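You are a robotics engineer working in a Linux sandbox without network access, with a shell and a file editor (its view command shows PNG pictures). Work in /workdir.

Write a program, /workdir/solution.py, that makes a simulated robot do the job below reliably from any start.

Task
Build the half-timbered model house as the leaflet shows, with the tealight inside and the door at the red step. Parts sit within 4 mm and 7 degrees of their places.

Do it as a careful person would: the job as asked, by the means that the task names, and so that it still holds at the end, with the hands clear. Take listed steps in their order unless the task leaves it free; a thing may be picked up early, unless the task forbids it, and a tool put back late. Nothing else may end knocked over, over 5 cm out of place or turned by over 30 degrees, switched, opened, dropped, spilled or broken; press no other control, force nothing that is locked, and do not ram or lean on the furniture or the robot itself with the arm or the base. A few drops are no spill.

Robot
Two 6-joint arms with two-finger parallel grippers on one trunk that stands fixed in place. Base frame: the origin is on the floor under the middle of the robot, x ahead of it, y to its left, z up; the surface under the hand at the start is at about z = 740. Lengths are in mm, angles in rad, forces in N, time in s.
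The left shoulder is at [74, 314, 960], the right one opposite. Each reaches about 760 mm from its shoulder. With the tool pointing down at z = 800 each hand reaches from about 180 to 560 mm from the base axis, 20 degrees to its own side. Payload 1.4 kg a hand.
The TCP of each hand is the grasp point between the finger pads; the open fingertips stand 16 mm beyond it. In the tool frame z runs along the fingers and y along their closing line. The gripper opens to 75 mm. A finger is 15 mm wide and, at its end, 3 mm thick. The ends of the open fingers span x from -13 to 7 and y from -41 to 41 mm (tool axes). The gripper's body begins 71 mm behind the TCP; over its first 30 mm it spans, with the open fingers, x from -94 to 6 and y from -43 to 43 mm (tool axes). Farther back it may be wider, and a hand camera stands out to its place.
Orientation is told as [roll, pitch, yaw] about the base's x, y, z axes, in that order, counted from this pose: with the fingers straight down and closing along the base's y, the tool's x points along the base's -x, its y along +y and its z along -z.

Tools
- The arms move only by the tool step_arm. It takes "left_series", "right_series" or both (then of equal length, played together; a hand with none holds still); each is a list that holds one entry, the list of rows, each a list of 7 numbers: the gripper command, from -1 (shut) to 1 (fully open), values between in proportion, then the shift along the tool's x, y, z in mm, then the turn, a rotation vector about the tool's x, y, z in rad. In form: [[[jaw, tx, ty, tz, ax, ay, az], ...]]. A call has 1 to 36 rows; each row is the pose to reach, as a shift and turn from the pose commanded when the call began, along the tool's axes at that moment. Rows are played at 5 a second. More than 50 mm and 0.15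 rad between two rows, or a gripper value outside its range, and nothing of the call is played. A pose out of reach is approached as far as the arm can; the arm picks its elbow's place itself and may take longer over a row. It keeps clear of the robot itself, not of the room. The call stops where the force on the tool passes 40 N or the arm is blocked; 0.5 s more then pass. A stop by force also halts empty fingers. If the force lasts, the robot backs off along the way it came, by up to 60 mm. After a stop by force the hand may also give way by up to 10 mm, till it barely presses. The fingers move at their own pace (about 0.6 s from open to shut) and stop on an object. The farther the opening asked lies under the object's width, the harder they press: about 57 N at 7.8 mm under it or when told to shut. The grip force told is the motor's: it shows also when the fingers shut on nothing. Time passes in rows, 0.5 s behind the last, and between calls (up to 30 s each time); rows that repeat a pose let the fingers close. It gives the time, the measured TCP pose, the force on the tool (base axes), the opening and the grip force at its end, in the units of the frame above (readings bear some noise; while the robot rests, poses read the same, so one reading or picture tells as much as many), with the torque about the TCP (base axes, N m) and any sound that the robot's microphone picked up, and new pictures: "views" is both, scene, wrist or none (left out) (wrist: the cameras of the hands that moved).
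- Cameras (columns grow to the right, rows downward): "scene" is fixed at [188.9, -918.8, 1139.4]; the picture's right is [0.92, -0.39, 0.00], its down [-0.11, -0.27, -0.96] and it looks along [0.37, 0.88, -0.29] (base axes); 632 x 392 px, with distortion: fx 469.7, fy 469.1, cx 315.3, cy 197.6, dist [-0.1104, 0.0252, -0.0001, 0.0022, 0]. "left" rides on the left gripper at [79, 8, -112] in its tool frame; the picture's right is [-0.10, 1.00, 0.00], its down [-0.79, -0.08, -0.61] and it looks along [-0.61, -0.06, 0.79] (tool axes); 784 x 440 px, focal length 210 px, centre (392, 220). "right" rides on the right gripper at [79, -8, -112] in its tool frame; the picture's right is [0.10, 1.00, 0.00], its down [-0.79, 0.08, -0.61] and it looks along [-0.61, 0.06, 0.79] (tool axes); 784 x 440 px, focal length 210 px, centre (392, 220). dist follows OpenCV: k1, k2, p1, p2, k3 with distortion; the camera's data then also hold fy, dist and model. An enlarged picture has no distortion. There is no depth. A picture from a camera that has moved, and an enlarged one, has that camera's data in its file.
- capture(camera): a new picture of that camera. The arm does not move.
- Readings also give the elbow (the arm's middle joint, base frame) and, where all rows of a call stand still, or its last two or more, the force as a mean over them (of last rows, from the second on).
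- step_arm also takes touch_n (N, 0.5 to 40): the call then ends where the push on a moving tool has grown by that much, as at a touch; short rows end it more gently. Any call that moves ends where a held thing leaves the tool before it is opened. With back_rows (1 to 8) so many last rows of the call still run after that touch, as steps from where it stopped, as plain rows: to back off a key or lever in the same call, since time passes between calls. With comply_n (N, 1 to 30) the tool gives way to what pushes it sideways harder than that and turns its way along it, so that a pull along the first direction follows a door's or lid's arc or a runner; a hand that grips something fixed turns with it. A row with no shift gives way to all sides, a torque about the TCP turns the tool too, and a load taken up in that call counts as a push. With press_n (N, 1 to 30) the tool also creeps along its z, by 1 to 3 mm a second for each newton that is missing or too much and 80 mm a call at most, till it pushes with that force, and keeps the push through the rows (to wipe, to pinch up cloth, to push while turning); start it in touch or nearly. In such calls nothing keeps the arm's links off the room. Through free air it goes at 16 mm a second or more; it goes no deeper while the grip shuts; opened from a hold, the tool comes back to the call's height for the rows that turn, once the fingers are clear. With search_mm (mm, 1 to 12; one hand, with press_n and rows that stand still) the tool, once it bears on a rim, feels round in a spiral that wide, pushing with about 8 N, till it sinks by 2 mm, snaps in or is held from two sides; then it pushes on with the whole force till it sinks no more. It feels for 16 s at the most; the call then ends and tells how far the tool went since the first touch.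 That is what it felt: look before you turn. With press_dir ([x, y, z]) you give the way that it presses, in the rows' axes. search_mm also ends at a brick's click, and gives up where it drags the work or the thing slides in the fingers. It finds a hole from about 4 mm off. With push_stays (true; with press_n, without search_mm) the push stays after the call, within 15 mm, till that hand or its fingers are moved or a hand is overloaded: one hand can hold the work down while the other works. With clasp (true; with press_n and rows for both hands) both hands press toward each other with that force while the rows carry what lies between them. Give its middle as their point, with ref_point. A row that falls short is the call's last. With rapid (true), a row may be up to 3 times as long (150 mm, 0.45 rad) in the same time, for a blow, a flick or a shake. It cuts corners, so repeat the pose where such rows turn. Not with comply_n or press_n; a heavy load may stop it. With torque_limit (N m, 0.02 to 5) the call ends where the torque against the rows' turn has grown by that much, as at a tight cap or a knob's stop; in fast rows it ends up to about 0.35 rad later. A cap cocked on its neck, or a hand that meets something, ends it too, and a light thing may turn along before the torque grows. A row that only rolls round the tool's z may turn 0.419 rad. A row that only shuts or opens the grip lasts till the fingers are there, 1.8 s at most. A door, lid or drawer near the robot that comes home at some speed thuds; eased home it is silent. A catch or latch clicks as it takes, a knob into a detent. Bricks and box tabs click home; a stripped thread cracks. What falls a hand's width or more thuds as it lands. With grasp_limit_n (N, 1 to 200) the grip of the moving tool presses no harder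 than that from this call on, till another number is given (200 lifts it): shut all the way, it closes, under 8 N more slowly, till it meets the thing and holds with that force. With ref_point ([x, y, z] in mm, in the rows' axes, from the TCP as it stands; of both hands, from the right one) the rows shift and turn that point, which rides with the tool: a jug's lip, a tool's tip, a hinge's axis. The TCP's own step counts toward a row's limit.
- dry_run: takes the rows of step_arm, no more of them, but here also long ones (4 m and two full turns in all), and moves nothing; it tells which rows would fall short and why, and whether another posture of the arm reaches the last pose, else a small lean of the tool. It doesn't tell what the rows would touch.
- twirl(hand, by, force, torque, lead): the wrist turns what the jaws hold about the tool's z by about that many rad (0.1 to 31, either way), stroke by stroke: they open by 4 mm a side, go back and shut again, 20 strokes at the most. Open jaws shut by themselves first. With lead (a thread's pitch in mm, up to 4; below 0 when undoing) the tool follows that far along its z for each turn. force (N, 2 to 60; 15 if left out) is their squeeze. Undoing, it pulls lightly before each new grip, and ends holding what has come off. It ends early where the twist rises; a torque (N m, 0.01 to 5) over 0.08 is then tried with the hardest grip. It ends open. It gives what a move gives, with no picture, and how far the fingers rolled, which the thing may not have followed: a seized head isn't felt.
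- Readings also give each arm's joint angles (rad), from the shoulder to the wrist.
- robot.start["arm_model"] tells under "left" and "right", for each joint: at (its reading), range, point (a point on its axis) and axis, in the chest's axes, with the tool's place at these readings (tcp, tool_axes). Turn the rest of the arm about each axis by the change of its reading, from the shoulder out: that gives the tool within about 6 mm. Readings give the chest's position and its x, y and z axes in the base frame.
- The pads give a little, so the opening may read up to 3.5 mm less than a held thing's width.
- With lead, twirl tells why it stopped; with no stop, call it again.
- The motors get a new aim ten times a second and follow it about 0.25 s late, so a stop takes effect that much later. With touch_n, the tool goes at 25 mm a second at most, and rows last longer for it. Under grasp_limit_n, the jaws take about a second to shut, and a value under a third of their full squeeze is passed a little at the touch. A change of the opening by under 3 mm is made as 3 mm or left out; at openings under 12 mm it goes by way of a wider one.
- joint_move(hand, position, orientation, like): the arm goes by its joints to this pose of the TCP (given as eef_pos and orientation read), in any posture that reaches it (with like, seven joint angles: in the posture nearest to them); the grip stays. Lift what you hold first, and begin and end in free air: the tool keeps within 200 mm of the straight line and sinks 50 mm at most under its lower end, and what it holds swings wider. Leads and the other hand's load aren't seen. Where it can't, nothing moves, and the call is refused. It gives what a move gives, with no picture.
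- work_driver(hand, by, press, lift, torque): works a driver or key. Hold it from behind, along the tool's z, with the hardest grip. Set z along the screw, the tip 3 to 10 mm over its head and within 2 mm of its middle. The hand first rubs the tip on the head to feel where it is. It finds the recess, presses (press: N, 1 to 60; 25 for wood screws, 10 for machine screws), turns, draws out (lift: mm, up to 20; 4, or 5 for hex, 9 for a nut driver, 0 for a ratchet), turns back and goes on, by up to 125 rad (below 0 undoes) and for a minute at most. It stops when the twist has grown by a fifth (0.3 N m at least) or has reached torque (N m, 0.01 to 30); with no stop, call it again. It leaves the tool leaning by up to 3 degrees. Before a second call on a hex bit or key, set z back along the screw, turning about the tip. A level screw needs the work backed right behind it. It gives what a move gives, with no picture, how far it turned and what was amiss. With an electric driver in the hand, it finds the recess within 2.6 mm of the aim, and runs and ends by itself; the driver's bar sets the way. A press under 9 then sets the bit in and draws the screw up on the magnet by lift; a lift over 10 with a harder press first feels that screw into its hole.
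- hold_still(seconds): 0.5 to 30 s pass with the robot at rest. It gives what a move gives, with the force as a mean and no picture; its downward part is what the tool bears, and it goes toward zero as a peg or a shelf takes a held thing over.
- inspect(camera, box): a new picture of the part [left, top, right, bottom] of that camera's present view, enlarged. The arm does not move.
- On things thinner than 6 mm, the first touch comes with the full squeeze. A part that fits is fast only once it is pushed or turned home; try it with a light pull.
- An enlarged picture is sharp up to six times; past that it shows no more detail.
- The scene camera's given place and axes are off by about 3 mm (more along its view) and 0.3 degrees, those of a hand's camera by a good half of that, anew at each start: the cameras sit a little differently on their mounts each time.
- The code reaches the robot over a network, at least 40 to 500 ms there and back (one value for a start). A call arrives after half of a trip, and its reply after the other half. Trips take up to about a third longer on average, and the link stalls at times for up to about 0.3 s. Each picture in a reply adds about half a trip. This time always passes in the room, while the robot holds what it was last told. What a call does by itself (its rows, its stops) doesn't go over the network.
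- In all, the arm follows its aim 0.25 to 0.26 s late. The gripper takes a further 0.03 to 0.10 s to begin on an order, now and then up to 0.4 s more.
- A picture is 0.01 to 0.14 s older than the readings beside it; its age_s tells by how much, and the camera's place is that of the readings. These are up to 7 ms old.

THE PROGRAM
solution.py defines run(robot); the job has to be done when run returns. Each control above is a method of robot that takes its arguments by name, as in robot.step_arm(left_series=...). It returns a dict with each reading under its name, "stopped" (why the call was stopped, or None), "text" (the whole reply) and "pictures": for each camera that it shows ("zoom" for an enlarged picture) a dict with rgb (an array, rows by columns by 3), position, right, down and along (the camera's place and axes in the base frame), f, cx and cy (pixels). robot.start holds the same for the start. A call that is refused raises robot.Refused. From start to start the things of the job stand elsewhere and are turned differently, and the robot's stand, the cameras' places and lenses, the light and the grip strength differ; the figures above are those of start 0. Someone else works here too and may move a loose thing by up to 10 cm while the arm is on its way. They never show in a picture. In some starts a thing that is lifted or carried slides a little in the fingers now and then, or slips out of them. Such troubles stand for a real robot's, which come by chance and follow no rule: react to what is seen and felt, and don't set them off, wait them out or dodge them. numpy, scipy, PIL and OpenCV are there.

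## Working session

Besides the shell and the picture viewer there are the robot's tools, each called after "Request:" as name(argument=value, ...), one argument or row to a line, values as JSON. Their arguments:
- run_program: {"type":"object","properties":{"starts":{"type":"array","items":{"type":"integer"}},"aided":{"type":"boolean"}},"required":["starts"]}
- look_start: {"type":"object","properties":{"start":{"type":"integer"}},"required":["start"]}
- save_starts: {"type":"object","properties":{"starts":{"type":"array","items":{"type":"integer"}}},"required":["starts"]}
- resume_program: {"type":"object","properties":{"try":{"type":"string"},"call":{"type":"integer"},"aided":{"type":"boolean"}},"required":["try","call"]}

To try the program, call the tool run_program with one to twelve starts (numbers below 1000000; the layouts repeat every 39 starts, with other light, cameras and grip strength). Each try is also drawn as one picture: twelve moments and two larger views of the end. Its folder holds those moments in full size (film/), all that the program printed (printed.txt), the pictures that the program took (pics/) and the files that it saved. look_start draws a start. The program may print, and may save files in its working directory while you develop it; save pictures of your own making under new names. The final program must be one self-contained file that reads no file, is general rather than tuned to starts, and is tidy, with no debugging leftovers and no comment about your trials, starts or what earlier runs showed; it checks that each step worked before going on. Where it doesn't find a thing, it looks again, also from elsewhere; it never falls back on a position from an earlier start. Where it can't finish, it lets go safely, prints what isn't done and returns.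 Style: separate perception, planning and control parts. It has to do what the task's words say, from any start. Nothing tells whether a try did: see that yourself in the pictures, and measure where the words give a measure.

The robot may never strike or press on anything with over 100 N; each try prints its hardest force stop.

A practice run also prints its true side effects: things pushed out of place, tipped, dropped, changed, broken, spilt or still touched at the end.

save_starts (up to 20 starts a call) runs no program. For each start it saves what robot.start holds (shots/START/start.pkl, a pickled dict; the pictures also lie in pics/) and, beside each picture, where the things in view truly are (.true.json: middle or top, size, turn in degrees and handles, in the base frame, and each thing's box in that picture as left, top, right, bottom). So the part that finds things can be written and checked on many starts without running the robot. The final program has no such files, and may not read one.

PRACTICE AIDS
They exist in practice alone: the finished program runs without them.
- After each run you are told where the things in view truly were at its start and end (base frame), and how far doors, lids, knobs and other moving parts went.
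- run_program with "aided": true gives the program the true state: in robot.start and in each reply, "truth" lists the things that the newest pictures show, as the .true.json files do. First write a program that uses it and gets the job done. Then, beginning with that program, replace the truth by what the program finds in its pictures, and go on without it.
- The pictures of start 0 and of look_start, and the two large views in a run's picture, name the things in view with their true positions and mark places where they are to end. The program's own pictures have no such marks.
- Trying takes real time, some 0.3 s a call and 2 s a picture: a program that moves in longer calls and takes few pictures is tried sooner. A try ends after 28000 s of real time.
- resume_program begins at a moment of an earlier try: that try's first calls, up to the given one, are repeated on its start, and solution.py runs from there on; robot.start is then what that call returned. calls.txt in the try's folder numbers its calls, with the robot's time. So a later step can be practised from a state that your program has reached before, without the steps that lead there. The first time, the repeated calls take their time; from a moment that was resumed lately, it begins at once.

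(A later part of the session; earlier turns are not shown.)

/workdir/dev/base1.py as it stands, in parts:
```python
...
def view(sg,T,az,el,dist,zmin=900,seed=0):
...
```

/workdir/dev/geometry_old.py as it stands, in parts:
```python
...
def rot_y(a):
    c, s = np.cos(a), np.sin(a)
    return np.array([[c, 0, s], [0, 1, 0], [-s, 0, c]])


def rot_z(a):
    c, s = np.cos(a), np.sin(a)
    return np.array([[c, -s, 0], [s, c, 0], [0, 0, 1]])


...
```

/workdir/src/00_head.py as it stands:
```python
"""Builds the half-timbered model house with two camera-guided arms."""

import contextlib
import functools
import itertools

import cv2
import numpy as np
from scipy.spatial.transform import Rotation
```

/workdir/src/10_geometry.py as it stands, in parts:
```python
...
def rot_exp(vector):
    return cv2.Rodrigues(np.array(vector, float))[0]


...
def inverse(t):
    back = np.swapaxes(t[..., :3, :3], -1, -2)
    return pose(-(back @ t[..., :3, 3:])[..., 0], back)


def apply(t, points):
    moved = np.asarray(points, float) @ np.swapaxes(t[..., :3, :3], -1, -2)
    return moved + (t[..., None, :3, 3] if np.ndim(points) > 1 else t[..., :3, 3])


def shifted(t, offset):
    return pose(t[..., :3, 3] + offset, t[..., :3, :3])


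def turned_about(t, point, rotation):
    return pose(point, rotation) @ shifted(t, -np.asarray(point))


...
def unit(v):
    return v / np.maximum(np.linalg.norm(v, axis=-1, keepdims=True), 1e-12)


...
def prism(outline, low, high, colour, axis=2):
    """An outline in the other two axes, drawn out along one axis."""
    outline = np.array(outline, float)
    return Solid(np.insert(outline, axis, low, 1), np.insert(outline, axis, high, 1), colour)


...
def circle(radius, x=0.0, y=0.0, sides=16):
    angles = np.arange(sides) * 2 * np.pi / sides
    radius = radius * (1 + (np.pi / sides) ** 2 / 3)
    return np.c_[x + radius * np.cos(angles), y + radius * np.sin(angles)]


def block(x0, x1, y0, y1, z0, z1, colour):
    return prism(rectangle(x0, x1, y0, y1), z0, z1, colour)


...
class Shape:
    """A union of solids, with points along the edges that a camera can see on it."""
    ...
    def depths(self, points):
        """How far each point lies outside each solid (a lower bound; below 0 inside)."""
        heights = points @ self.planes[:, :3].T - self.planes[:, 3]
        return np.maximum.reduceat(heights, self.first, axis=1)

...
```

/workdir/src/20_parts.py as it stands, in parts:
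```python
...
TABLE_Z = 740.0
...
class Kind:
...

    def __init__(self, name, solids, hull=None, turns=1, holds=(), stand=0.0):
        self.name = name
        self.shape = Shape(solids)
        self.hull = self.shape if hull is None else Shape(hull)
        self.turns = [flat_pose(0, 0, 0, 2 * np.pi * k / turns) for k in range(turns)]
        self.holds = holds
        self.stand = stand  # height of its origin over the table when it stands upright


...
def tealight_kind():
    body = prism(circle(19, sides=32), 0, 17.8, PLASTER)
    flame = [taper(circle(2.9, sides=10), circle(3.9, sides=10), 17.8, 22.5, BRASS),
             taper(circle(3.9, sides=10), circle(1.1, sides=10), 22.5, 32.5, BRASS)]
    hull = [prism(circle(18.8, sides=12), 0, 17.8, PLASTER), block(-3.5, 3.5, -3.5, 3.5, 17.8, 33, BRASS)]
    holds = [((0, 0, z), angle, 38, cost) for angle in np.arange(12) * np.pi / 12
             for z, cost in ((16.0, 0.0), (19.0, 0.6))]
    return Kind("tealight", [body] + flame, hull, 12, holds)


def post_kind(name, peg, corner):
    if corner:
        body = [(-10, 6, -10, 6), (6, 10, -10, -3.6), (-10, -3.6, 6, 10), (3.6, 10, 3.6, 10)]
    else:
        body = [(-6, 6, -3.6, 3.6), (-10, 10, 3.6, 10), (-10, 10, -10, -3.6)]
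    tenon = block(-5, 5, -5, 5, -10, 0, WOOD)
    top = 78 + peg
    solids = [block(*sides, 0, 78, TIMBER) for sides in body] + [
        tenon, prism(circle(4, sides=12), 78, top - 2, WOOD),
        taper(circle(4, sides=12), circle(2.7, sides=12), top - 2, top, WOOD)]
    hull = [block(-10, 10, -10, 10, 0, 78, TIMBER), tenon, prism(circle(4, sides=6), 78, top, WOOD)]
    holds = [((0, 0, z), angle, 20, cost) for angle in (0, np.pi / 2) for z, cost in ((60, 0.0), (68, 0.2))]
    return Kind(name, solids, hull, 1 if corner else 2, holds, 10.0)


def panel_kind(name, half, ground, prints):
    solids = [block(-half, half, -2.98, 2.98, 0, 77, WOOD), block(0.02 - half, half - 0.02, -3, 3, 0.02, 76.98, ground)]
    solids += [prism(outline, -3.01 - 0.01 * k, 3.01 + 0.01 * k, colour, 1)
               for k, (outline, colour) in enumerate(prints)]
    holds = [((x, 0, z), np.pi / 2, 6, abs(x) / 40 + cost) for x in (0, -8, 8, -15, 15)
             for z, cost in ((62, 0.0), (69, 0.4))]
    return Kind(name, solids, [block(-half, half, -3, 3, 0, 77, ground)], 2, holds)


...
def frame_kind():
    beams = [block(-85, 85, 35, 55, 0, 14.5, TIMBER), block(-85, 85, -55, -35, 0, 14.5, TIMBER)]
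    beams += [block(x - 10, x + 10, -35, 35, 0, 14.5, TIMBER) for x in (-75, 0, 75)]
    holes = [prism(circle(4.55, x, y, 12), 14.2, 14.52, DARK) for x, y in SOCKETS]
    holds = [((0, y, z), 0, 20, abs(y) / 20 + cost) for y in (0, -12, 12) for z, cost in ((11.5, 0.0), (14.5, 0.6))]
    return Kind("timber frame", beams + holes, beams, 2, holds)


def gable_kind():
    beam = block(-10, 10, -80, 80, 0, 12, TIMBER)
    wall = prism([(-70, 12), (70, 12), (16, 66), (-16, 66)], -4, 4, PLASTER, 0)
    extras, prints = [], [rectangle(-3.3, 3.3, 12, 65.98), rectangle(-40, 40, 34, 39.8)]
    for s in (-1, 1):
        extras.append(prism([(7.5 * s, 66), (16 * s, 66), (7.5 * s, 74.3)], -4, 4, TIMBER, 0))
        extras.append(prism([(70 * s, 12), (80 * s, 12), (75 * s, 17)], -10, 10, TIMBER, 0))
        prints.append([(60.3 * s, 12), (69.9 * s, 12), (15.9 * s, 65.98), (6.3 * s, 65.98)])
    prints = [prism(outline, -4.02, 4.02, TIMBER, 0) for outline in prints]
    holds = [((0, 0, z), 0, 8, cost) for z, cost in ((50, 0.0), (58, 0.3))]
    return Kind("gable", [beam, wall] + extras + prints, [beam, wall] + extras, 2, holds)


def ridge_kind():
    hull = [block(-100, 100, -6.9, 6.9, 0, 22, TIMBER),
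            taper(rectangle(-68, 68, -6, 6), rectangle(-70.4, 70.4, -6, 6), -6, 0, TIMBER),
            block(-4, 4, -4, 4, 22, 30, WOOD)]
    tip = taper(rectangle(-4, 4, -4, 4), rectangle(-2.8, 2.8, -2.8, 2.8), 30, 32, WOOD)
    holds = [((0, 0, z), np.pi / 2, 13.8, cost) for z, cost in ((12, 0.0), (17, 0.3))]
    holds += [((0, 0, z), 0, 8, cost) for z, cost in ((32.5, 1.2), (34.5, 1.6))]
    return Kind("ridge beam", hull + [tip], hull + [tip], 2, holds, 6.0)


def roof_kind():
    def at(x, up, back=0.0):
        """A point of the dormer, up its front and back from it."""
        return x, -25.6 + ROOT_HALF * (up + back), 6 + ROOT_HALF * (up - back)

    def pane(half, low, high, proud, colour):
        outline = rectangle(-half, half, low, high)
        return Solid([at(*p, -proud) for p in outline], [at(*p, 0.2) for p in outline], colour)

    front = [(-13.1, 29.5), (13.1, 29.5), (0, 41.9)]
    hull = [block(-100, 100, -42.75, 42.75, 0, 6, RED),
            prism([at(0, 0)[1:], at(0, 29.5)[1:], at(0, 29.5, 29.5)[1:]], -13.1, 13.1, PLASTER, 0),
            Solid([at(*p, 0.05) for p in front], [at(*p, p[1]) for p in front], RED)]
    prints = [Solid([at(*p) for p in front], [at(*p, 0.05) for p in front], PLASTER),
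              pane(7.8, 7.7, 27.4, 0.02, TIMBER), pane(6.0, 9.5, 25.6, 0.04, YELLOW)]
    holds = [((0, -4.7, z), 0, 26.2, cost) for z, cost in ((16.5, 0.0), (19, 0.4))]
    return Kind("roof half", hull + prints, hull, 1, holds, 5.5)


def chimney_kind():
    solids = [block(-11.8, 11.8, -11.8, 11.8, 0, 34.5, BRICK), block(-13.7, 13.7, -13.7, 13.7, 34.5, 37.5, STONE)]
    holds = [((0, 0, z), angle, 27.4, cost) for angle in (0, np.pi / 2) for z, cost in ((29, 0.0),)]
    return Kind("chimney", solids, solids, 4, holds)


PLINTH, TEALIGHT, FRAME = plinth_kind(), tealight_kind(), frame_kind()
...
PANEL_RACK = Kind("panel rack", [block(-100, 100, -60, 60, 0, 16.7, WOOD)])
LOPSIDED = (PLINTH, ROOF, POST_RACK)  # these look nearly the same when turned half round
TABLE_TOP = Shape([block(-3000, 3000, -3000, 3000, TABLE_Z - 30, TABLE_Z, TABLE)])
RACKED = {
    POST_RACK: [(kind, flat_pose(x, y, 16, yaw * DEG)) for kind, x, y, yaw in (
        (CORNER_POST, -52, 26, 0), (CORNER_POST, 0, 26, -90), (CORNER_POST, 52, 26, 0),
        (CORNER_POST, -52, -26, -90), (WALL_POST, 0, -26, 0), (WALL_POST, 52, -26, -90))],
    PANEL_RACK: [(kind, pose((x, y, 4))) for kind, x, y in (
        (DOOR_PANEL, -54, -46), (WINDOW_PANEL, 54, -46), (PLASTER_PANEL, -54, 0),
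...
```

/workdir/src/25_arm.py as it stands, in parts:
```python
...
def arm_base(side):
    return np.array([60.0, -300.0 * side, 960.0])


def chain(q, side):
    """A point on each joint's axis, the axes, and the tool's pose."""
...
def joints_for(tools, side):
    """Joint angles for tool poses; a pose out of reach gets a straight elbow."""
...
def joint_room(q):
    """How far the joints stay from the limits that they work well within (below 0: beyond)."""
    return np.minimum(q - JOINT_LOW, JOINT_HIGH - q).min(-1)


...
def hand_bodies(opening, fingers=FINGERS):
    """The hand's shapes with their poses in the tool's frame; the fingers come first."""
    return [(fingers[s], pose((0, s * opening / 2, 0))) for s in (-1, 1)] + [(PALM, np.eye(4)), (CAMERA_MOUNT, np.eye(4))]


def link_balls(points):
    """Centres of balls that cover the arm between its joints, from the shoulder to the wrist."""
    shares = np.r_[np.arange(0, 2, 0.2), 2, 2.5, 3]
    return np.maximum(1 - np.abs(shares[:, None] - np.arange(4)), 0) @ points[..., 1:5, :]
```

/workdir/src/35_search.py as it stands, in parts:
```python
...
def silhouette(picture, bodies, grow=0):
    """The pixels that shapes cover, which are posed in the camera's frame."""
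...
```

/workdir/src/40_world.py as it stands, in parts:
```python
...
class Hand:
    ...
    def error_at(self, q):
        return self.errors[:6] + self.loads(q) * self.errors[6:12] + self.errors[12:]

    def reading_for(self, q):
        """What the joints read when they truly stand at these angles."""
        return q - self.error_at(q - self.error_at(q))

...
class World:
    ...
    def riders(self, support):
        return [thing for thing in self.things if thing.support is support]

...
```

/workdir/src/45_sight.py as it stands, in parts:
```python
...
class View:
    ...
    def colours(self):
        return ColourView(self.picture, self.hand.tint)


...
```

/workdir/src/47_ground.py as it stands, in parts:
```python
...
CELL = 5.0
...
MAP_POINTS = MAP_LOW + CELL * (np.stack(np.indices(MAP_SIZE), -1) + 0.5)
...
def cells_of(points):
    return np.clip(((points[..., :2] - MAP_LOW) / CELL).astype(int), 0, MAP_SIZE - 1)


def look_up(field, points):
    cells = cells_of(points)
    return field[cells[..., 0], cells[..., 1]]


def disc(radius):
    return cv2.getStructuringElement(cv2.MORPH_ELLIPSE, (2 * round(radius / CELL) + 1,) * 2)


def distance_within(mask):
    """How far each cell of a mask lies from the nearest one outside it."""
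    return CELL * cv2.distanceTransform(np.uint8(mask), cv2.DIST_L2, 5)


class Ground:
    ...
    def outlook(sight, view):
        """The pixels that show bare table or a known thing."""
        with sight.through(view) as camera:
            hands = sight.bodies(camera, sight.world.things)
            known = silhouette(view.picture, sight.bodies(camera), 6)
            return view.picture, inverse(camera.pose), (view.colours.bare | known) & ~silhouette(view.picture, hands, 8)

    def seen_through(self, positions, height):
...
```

View /workdir/v/m.png

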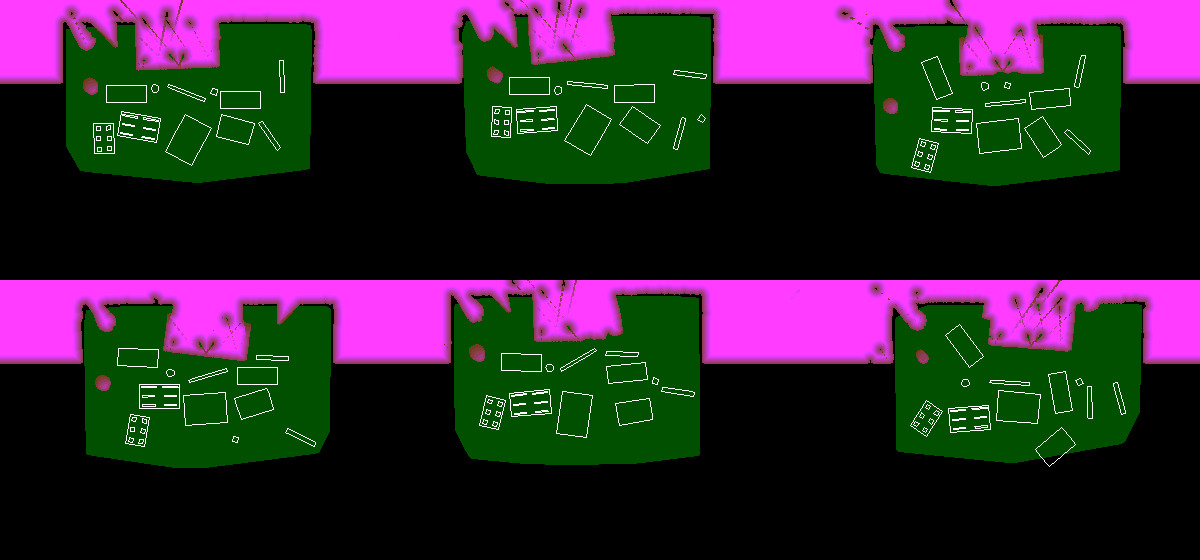

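```bash
cd /workdir; python3 - <<'E'
p='src/47_ground.py'; s=open(p).read()
s=s.replace('''            return view.picture, inverse(camera.pose), (view.colours.bare | known) & ~silhouette(view.picture, hands, 8)
''','''            either = cv2.morphologyEx(np.uint8(view.colours.bare | known), cv2.MORPH_OPEN, np.ones((7, 7), np.uint8))
            return view.picture, inverse(camera.pose), (either > 0) & ~silhouette(view.picture, hands, 8)
''')
open(p,'w').write(s)

p='src/20_parts.py'; s=open(p).read()
s=s.replace("def __init__(self, name, solids, hull=None, turns=1, holds=(), stand=0.0):","def __init__(self, name, solids, hull=None, turns=1, holds=(), depth=0.0, stand=0.0):")
s=s.replace("        self.stand = stand  #","        self.depth = depth  # how far it is guided, along its own z, on the way into its place\n        self.stand = stand  #")
s=s.replace('hull, 12, holds)','hull, 12, holds, 3.0)')
s=s.replace('1 if corner else 2, holds, 10.0)','1 if corner else 2, holds, 10.0, 10.0)')
s=s.replace('ground)], 2, holds)','ground)], 2, holds, 78.0)')
s=s.replace('beams, 2, holds)','beams, 2, holds, 26.0)')
s=s.replace('+ extras, 2, holds)','+ extras, 2, holds, 11.5)')
s=s.replace('2, holds, 6.0)','2, holds, 8.3, 6.0)')
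s=s.replace('hull, 1, holds, 5.5)','hull, 1, holds, 7.0, 5.5)')
s=s.replace('solids, solids, 4, holds)','solids, solids, 4, holds, 10.0)')
s=s.replace("LOPSIDED =","RACK_DEPTH = 13.0\nLOPSIDED =")
open(p,'w').write(s)
E
cat > src/50_room.py <<'E'
# ======================================================================
# Planning: keeping clear of things
# ======================================================================

TRAVEL_GAP = 15.0
LINK_GAP = 55.0
NEAR = 10.0  # clearances beyond this are all as good
STAND = Shape([block(-100, 166, -435, 435, 795, 850, HAND)])
PILLAR = Shape([prism(circle(65, sides=8), -110, 130, HAND)])
LINK_BALL = Shape([prism(circle(45, sides=8), -45, 45, HAND)])
JOINT_WEIGHTS = np.array([450.0, 450.0, 350.0, 250.0, 200.0, 150.0])  # mm of travel for one rad


def raise_to_top(heights, shape, place):
    """Raises a height map to the top of a shape."""
    for solid in shape.solids:
        corners = apply(place, solid.corners)
        (i0, j0), (i1, j1) = cells_of(corners.min(0) - CELL), cells_of(corners.max(0) + CELL) + 1
        normals = solid.planes[:, :3] @ place[:3, :3].T
        offsets = solid.planes[:, 3] + normals @ place[:3, 3] + 0.55 * CELL * np.hypot(*normals[:, :2].T)
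        rise = np.where(np.abs(normals[:, 2]) < 1e-6, 1e-6, normals[:, 2])
        levels = (offsets - MAP_POINTS[i0:i1, j0:j1] @ normals[:, :2].T) / rise
        top = levels[..., rise > 0].min(-1, initial=corners[:, 2].max())
        bottom = levels[..., rise < 0].max(-1, initial=corners[:, 2].min())
        heights[i0:i1, j0:j1] = np.maximum(heights[i0:i1, j0:j1], np.where(top >= bottom, top, 0))


def probe_depth(probing, probed, places):
    """How near the edges of one shape, at these poses in another's frame, come to that other."""
    points = apply(places, probing.probes).reshape(-1, 3)
    points = points[((points > probed.low - NEAR) & (points < probed.high + NEAR)).all(1)]
    return probed.depths(points).min() if len(points) else NEAR


def clearance(movers, tools, bodies):
    """How near shapes that ride on the tool come to the bodies, over these poses of the tool."""
    least = NEAR
    for shape, inner in movers:
        places = tools @ inner
        corners = apply(places, shape.corners)
        low, high = corners.min((0, 1)) - NEAR, corners.max((0, 1)) + NEAR
        for body in bodies:
            if (body.low < high).all() and (body.high > low).all():
                within = body.back @ places
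                least = min(least, probe_depth(shape, body.shape, within), probe_depth(body.shape, shape, inverse(within)))
                if least < 0:
                    return least
    return least


def cover_of(movers):
    return np.vstack([apply(inner, shape.cover) for shape, inner in movers])


class Body:
    """A shape that stands still."""

    def __init__(self, shape, place):
        self.shape, self.place, self.back = shape, place, inverse(place)
        corners = apply(place, shape.corners)
        self.low, self.high = corners.min(0), corners.max(0)


class Room:
    """What one arm has to keep clear of: exactly near things, and by height maps on the way."""

    def __init__(self, hand, floor, bodies, heights=None):
        self.hand, self.floor, self.bodies = hand, floor, bodies
        self.heights = floor.copy() if heights is None else heights
        for body in bodies if heights is None else ():
            raise_to_top(self.heights, body.shape, body.place)

    def including(self, body):
        heights = self.heights.copy()
        raise_to_top(heights, body.shape, body.place)
        return Room(self.hand, self.floor, self.bodies + [body], heights)

    @functools.cached_property
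    def hand_ceiling(self):
        heights = self.heights.copy()
        raise_to_top(heights, PILLAR, pose(arm_base(self.hand.side)))
        return cv2.dilate(heights, disc(TRAVEL_GAP)) + TRAVEL_GAP

    @functools.cached_property
    def link_ceiling(self):
        return cv2.dilate(self.heights, disc(LINK_GAP)) + LINK_GAP

    def link_headroom(self, points):
        balls = link_balls(points)
        return (balls[..., 2] - look_up(self.link_ceiling, balls)).min(-1)

    def headroom(self, q, cover):
        """How far the arm, and these points on its tool, stay above what travel has to clear."""
        points, _, tools = chain(q, self.hand.side)
        moved = apply(tools, cover)
        return np.minimum((moved[..., 2] - look_up(self.hand_ceiling, moved)).min(-1), self.link_headroom(points))

    def floor_clearance(self, movers, tools):
        moved = apply(tools, cover_of(movers))
        corners = apply(tools, np.vstack([apply(inner, shape.corners) for shape, inner in movers]))
        return min((moved[..., 2] - look_up(self.floor, moved)).min(), corners[..., 2].min() - TABLE_Z)

    def way_to_free_air(self, tool, guided, direction, cover, least):
        """Offsets that lead the tool by a guided shift, and then along a direction, into free air."""
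        first = np.linspace(0, 1, 2 + int(np.linalg.norm(guided) / 15))[:, None] * guided
        offsets = np.vstack([first, guided + np.arange(6, 220, 6)[:, None] * direction])
        q = joints_for(shifted(tool, offsets), self.hand.side)
        within = np.cumprod(joint_room(self.hand.reading_for(q)) > 0).sum()
        earliest = len(first) - 1 + int(np.ceil(least / 6))
        if within <= earliest:
            return None
        free = np.flatnonzero(self.headroom(q[earliest:within], cover) >= 0)
        if not len(free) or self.link_headroom(chain(q[0], self.hand.side)[0]) < -8:
            return None
        return offsets[:earliest + free[0] + 1], len(first) - 1

    def route(self, start, goal, cover):
        """Corners of a path in joint angles, and how deep it dips below the travel clearance."""
        allowance = np.minimum(self.headroom(np.array([start, goal]), cover), 0)

        def dip(a, b):
            q = np.linspace(a, b, int(np.linalg.norm((b - a) * JOINT_WEIGHTS) / 12) + 2)
            from_ends = np.linalg.norm((q[:, None] - [start, goal]) * JOINT_WEIGHTS, axis=2)
            return max(0.0, (np.where(from_ends < 50, allowance, 0).min(1) - self.headroom(q, cover)).max() - 1)

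        if dip(start, goal) == 0:
            return [start, goal], 0.0
        rng = np.random.default_rng(0)
        shares = np.clip(rng.uniform(-0.4, 1.4, (260, 1)), 0, 1)
        jitter = rng.normal(size=(260, 6)) * [0.15, 0.2, 0.3, 0.3, 0.15, 0.2] + [0, -0.35, 0.1, 0.05, 0, 0]
        nodes = np.clip(start + shares * (goal - start) + jitter * rng.uniform(0.2, 1.5, (260, 1)),
                        JOINT_LOW + 0.1, JOINT_HIGH - 0.1)
        nodes = np.vstack([start, goal, nodes[self.headroom(nodes, cover) > 10][:70]])
        lengths = np.linalg.norm((nodes[:, None] - nodes) * JOINT_WEIGHTS, axis=2) + 40
        dips = {}
        while True:
            previous = dijkstra(lengths, indices=1, return_predecessors=True)[1]
            path = [0]
            while path[-1] != 1:
                path.append(previous[path[-1]])
            edges = [tuple(sorted(edge)) for edge in zip(path, path[1:])]
            fresh = [edge for edge in edges if edge not in dips]
            for i, j in fresh:
                dips[i, j] = dip(nodes[i], nodes[j])
                lengths[i, j] = lengths[j, i] = lengths[i, j] + 400 * dips[i, j]
            if not fresh or len(dips) > 500:
                return list(nodes[path]), max(dips[edge] for edge in edges)
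E
sed -i 's/^from scipy.spatial.transform import Rotation/from scipy.optimize import linear_sum_assignment\nfrom scipy.sparse.csgraph import dijkstra\nfrom scipy.spatial.transform import Rotation/' src/00_head.py
cat > src/55_plan.py <<'E'
# ======================================================================
# Planning: which hand takes a part how, and the ways to and from it
# ======================================================================

LEANS = np.arange(-70, 71, 10) * DEG
SLACK_TURNS = np.array([-45, -30, -15, 15, 30, 45]) * DEG  # the closing fingers turn a loose part
SLACK_TILTS = np.array([-9, -6, -3, 3, 6, 9]) * DEG  # a racked part gives way in its slot
REGRASP_COST = 2.5
ENTRY_GAP = 3.0
HAND_CORNERS = np.vstack([PALM.corners, CAMERA_MOUNT.corners])


class Goal:
    """A pose for a part on a support (None: the table), which guides it over the given depth."""

    def __init__(self, support, place, depth, final=False):
        self.support, self.place, self.depth, self.final = support, place, depth, final

    @property
    def pose(self):
        return self.place if self.support is None else self.support.pose @ self.place

    def variants(self, kind):
        return [Goal(self.support, self.place @ turn, self.depth, self.final) for turn in kind.turns]


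class Grips:
    """Ways to hold a kind of part: the tool's poses in the part's frame, with widths and costs."""

    def __init__(self, kind):
        rows = [(point, angle - np.pi / 2 + flip, lean, width, cost + 0.7 * (lean / (45 * DEG)) ** 2)
                for point, angle, width, cost in kind.holds for flip in (0, np.pi) for lean in LEANS]
        self.pads, rolls, leans, self.widths, self.costs = (np.array(column, float) for column in zip(*rows))
        turns = rot_z(rolls) @ rot_y(leans) @ FINGERS_DOWN
        self.tools = pose(self.pads - PAD * turns[:, :, 2], turns)


grips_for = functools.cache(Grips)


def guided_depth(thing):
    """How far a thing has to be drawn out of where it is."""
    if thing.support is None:
        return 0.0
    return thing.kind.depth if thing.support.kind is PLINTH else RACK_DEPTH


def posture_costs(hand, tools):
    """The cost of reaching each tool pose; infinite where the arm can't."""
    q = joints_for(tools, hand.side)
    costs = np.full(q.shape[:-1], np.inf)
    near = joint_room(q) > -0.12
    q = q[near]
    room = joint_room(q - hand.error_at(q))
    costs[near] = np.where(room > 0, 1.5 * np.maximum(1 - room / 0.4, 0) ** 2 + 0.4 * (q[:, 4] - np.pi / 2) ** 2, np.inf)
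    return costs


def station_costs(room, tools, ways, depth):
    """Rough costs of working at these tool poses, with a part that is guided along the ways."""
    costs = posture_costs(room.hand, shifted(tools, ways * (depth + (45 if depth > 50 else 18))))
    near = np.isfinite(costs)
    corners = apply(tools[near], HAND_CORNERS)
    clear = (corners[..., 2] - look_up(room.heights, corners)).min(-1) > 0
    costs[near] = np.where(clear, (costs[near] + posture_costs(room.hand, tools[near])) / 2, np.inf)
    return costs


def tightness(distance, least):
    return np.inf if distance < least else 1.5 * max(0.0, 1 - distance / NEAR) ** 2


class Leg:
    """Corners of a way from a station into free air, as shifts of the tool, and the hand's opening on it."""

    def __init__(self, cost=np.inf, corners=(), opening=FULL_OPENING):
        self.cost, self.corners, self.opening = cost, corners, opening


def empty_leg(room, part, tool, openings):
    """The best way for the open hand to a part that stands in the room, or away from it."""
    across = tool[:3, 1]
    upward = unit(UP - across * across[2])
    directions = [-tool[:3, 2]] + ([upward] if upward @ tool[:3, 2] > -0.97 else [])
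    best, crowded = Leg(), room.including(part)
    for (opening, cost), direction in itertools.product(openings, directions):
        movers = hand_bodies(opening)
        way = cost < best.cost and crowded.way_to_free_air(tool, np.zeros(3), direction, cover_of(movers), 30)
        if not way:
            continue
        tools = shifted(tool, way[0][1::2])
        cost += np.linalg.norm(way[0][-1]) / 400
        cost += tightness(min(room.floor_clearance(movers[2:], tools), clearance(movers[2:], tools, crowded.bodies)), 3.5)
        if cost < best.cost and min(room.floor_clearance(movers[:2], tools), clearance(movers[:2], tools, [part])) > 0.4:
            cost += tightness(clearance(movers[:2], tools, room.bodies), 2.0)
            if cost < best.cost:
                best = Leg(cost, [way[0][-1]], opening)
    return best


def laden_leg(room, kind, grip, width, tool, depth):
    """The best way for a hand with a part in it between free air and the part's seat."""
    held = [(kind.hull, inverse(grip))]
    movers = hand_bodies(width)
    out = (tool @ inverse(grip))[:3, 2] if depth else UP
    home = unit((arm_base(room.hand.side) - tool[:3, 3]) * [1, 1, 0])
    guided = out * (depth + ENTRY_GAP)
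    for cost, direction in ((0.0, out), (0.2, unit(UP + 0.5 * home)), (0.4, unit(UP + 1.5 * home))):
        way = room.way_to_free_air(tool, guided, direction, cover_of(movers + held), 10)
        if not way:
            continue
        offsets, entry = way
        tools = shifted(tool, offsets)
        if clearance(held, tools[entry::2], room.bodies) < 1.2:
            continue
        cost += tightness(min(room.floor_clearance(movers[2:], tools[:1]), clearance(movers[2:], tools[::2], room.bodies)), 3.5)
        cost += tightness(clearance(movers[:2], tools[::2], room.bodies), 2.0)
        if np.isfinite(cost):
            return Leg(cost, [guided, offsets[-1]], width)
    return Leg()


class Taking:
    """A hand takes a part: the grip that it ends with, and the tool's pose on the part as it lies."""

    def __init__(self, room, kind, place, depth, grip, station, width, cost):
        self.hand, self.grip, self.station, self.width = room.hand, grip, station, width
        tool = place @ station
        slack = gap(grip, station)[1]
        gaps = (FULL_OPENING,) if slack > 12 * DEG else (24, 14)
        self.approach = empty_leg(room, Body(kind.hull, place), tool,
                                  [(min(width + extra, FULL_OPENING), 0.6 * k) for k, extra in enumerate(gaps)])
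        self.lift = laden_leg(room, kind, grip, width, tool, depth) if np.isfinite(self.approach.cost) else Leg()
        self.cost = cost + self.approach.cost + self.lift.cost


class Setting:
    """A hand sets a part down at a goal."""

    def __init__(self, room, kind, goal, grip, width, cost=0.0):
        self.hand, self.goal = room.hand, goal
        tool = goal.pose @ grip
        self.entry = laden_leg(room, kind, grip, width, tool, goal.depth)
        openings = [(min(width + extra, FULL_OPENING), 0.4 * k) for k, extra in enumerate((18, 11))]
        self.retreat = empty_leg(room, Body(kind.hull, goal.pose), tool, openings) if np.isfinite(self.entry.cost) else Leg()
        self.cost = cost + self.entry.cost + self.retreat.cost


class Takings:
    """All ways for one hand to take a part that lies at a given pose, checked only when asked for."""

    def __init__(self, room, kind, place, depth, slack=True):
        self.room, self.kind, self.place, self.depth = room, kind, place, depth
        self.grips = grips = grips_for(kind)
        tweaks = [(np.eye(3), 0.0)]
        if slack and depth == 0 and len(kind.turns) < 4:
            tweaks += [(rot_exp(place[2, :3] * angle), 1.5 + abs(angle) / (15 * DEG)) for angle in SLACK_TURNS]
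        elif slack and depth == RACK_DEPTH:
            along = np.cross(grips.tools[:, :3, 1], UP)
            tweaks += [(Rotation.from_rotvec(along * angle).as_matrix(), 0.3 + (angle / (4.5 * DEG)) ** 2) for angle in SLACK_TILTS]
        self.stations = np.array([turned_about(grips.tools, grips.pads, turn) for turn, _ in tweaks])
        self.rough = station_costs(room, place @ self.stations, place[:3, 2] if depth else UP, depth)
        self.rough += grips.costs + np.array([cost for _, cost in tweaks])[:, None]
        self.costs = self.rough.min(0)
        self.checked = {}

    def check(self, number):
        """The best real taking with this grip; its cost replaces the rough one."""
        if number not in self.checked:
            grips = self.grips
            tries = [Taking(self.room, self.kind, self.place, self.depth, grips.tools[number], self.stations[k, number],
                            grips.widths[number], self.rough[k, number])
                     for k in np.argsort(self.rough[:, number])[:2] if np.isfinite(self.rough[k, number])]
            self.checked[number] = min(tries, key=lambda each: each.cost)
            self.costs[number] = self.checked[number].cost
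        return self.checked[number]


class Settings:
    """All ways for one hand to set a part down at a goal, checked only when asked for."""

    def __init__(self, room, kind, goal, wanted=slice(None)):
        self.room, self.kind, self.goals, self.grips = room, kind, goal.variants(kind), grips_for(kind)
        tools = np.array([each.pose for each in self.goals])[:, None] @ self.grips.tools[wanted]
        self.costs = np.full((len(self.goals), len(self.grips.tools)), np.inf)
        self.costs[:, wanted] = station_costs(room, tools, goal.pose[:3, 2], goal.depth)
        self.checked = {}

    def check(self, turn, number):
        if (turn, number) not in self.checked:
            self.checked[turn, number] = Setting(self.room, self.kind, self.goals[turn], self.grips.tools[number],
                                                 self.grips.widths[number], self.costs[turn, number])
            self.costs[turn, number] = self.checked[turn, number].cost
        return self.checked[turn, number]


class Transfer:
    def __init__(self, taking=None, setting=None):
        self.taking, self.setting = taking, setting
        self.cost = np.inf if taking is None else taking.cost + setting.cost


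def rough_cost(pairs):
    return min((takings.costs + settings.costs).min() for takings, settings in pairs)


def best_transfer(pairs, most=60, limit=np.inf):
    """The cheapest transfer among pairs of takings and settings of the same hand."""
    best = Transfer()
    for _ in range(most):
        totals = [takings.costs + settings.costs for takings, settings in pairs]
        pick = int(np.argmin([total.min() for total in totals]))
        if totals[pick].min() >= min(best.cost - 0.5, limit):
            break
        (takings, settings), (turn, number) = pairs[pick], np.unravel_index(totals[pick].argmin(), totals[pick].shape)
        if np.isfinite(takings.check(number).cost):
            best = min(best, Transfer(takings.check(number), settings.check(turn, number)), key=lambda each: each.cost)
    return best


class Planner:
    def __init__(self, world, ground):
        self.world, self.ground = world, ground
        self.waiting = {}  # for each hand, the joint angles at which it waits while the other works

    def room(self, hand, without=(), other_joints=None):
        """The room for one hand, without some things; things in a hand don't count."""
        other, = (each for each in self.world.hands if each is not hand)
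        points, _, tool = chain(self.waiting[other] if other_joints is None else other_joints, other.side)
        bodies = [Body(thing.kind.hull, thing.pose) for thing in self.world.things
                  if thing not in without and thing.support not in self.world.hands and thing.pose[2, 3] > 0]
        bodies += [Body(STAND, np.eye(4)), Body(PILLAR, pose(arm_base(other.side)))]
        bodies += [Body(shape, tool @ inner) for shape, inner in hand_bodies(FULL_OPENING)]
        bodies += [Body(LINK_BALL, pose(centre)) for centre in link_balls(points)]
        return Room(hand, self.ground.heights, bodies)

    def takings(self, thing):
        return [Takings(self.room(hand, [thing]), thing.kind, thing.pose, guided_depth(thing)) for hand in self.world.hands]

    @staticmethod
    def pairs(all_takings, goal):
        return [(takings, Settings(takings.room, takings.kind, goal, np.isfinite(takings.costs))) for takings in all_takings]

    def next_transfer(self, things, goals):
        """Which of the like things to move next, toward which of the goals, and how."""
        takings = [self.takings(thing) for thing in things]
        pairs = [[self.pairs(each, goal) for goal in goals] for each in takings]
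        rough = np.minimum([[rough_cost(each) for each in row] for row in pairs], 20)
        matched = sorted(zip(*linear_sum_assignment(rough ** 2)), key=lambda match: rough[match])
        best = (np.inf, None, None, None)
        for i, j in matched:
            transfer = best_transfer(pairs[i][j], limit=best[0])
            if transfer.cost < best[0]:
                best = transfer.cost, things[i], goals[j], transfer
            if best[0] < 2 * REGRASP_COST:
                return best[1:]
        for i, j in matched:
            cost, transfer = self.regrasp(things[i], takings[i], goals[j], best[0])
            if cost < best[0]:
                return things[i], goals[j], transfer
        return best[1:]

    def rests_for(self, thing, room):
        """Goals at which a part can be left standing for a new grip."""
        kind = thing.kind
        racks = [(rack, place) for rack in self.world.things for racked, place in RACKED.get(rack.kind, ())
                 if np.allclose(racked.hull.high[:2], kind.hull.high[:2]) and kind.depth == racked.depth]
        if racks:
            turns = np.arange(2) * np.pi / 2 if kind.stand else [0]
            goals = [Goal(rack, place @ pose(rotation=rot_z(turn)), RACK_DEPTH) for rack, place in racks for turn in turns
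                     if all(gap(rider.place, place)[0] > 15 for rider in self.world.riders(rack) if rider is not thing)]
            return goals + [Goal(each.support, each.place @ pose(rotation=rot_z(np.pi)), each.depth)
                            for each in goals if len(kind.turns) == 1]
        rng = np.random.default_rng(0)
        places = pose(np.c_[rng.uniform((200, -520), (560, 520), (1500, 2)), np.full(1500, TABLE_Z + kind.stand)],
                      rot_z(rng.uniform(-np.pi, np.pi, 1500)))
        points = apply(places, kind.hull.cover)
        free = np.minimum(distance_within(room.heights <= TABLE_Z), self.ground.inland + 10)
        return [Goal(None, place, 0.0) for place in places[look_up(free, points).min(1) > 22][:120]]

    def regrasp(self, thing, takings, goal, limit=np.inf):
        """The cost of reaching a goal by way of a rest, and the transfer to that rest."""
        kind = thing.kind
        for each in takings:
            for number in np.argsort(each.costs)[:25]:
                if np.isfinite(each.costs[number]) and sum(np.isfinite(t.cost) for t in each.checked.values()) < 8:
                    each.check(number)
            each.costs[[number not in each.checked for number in range(len(each.costs))]] = np.inf
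        finals = [Settings(each.room, kind, goal) for each in takings]
        options = []
        for rest in self.rests_for(thing, takings[0].room):
            first = self.pairs(takings, rest)
            if rough_cost(first) < limit:
                second = [(Takings(each.room, kind, rest.pose, rest.depth, False), each) for each in finals]
                options.append((rough_cost(first) + rough_cost(second) + REGRASP_COST, first, second))
        best = limit, Transfer()
        for rough, first, second in sorted(options, key=lambda option: option[0])[:12]:
            if rough > best[0] - 1.5:
                break
            there = best_transfer(first, 12)
            cost = there.cost + REGRASP_COST + (best_transfer(second, 20).cost if there.cost < best[0] else 0)
            if cost < best[0]:
                best = cost, there
        return best

    def setting_for(self, hand, thing, goals):
        """The best way to set down a held thing as it now sits in the fingers."""
        room, grip = self.room(hand), inverse(thing.place)
        costs = [station_costs(room, (goal.pose @ grip)[None], goal.pose[:3, 2], goal.depth)[0] for goal in goals]
        tries = [Setting(room, thing.kind, goals[k], grip, hand.opening, costs[k])
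                 for k in np.argsort(costs)[:8] if np.isfinite(costs[k])]
        return min((each for each in tries if np.isfinite(each.cost)), key=lambda each: each.cost, default=None)
E
```

```text
(no output)
```

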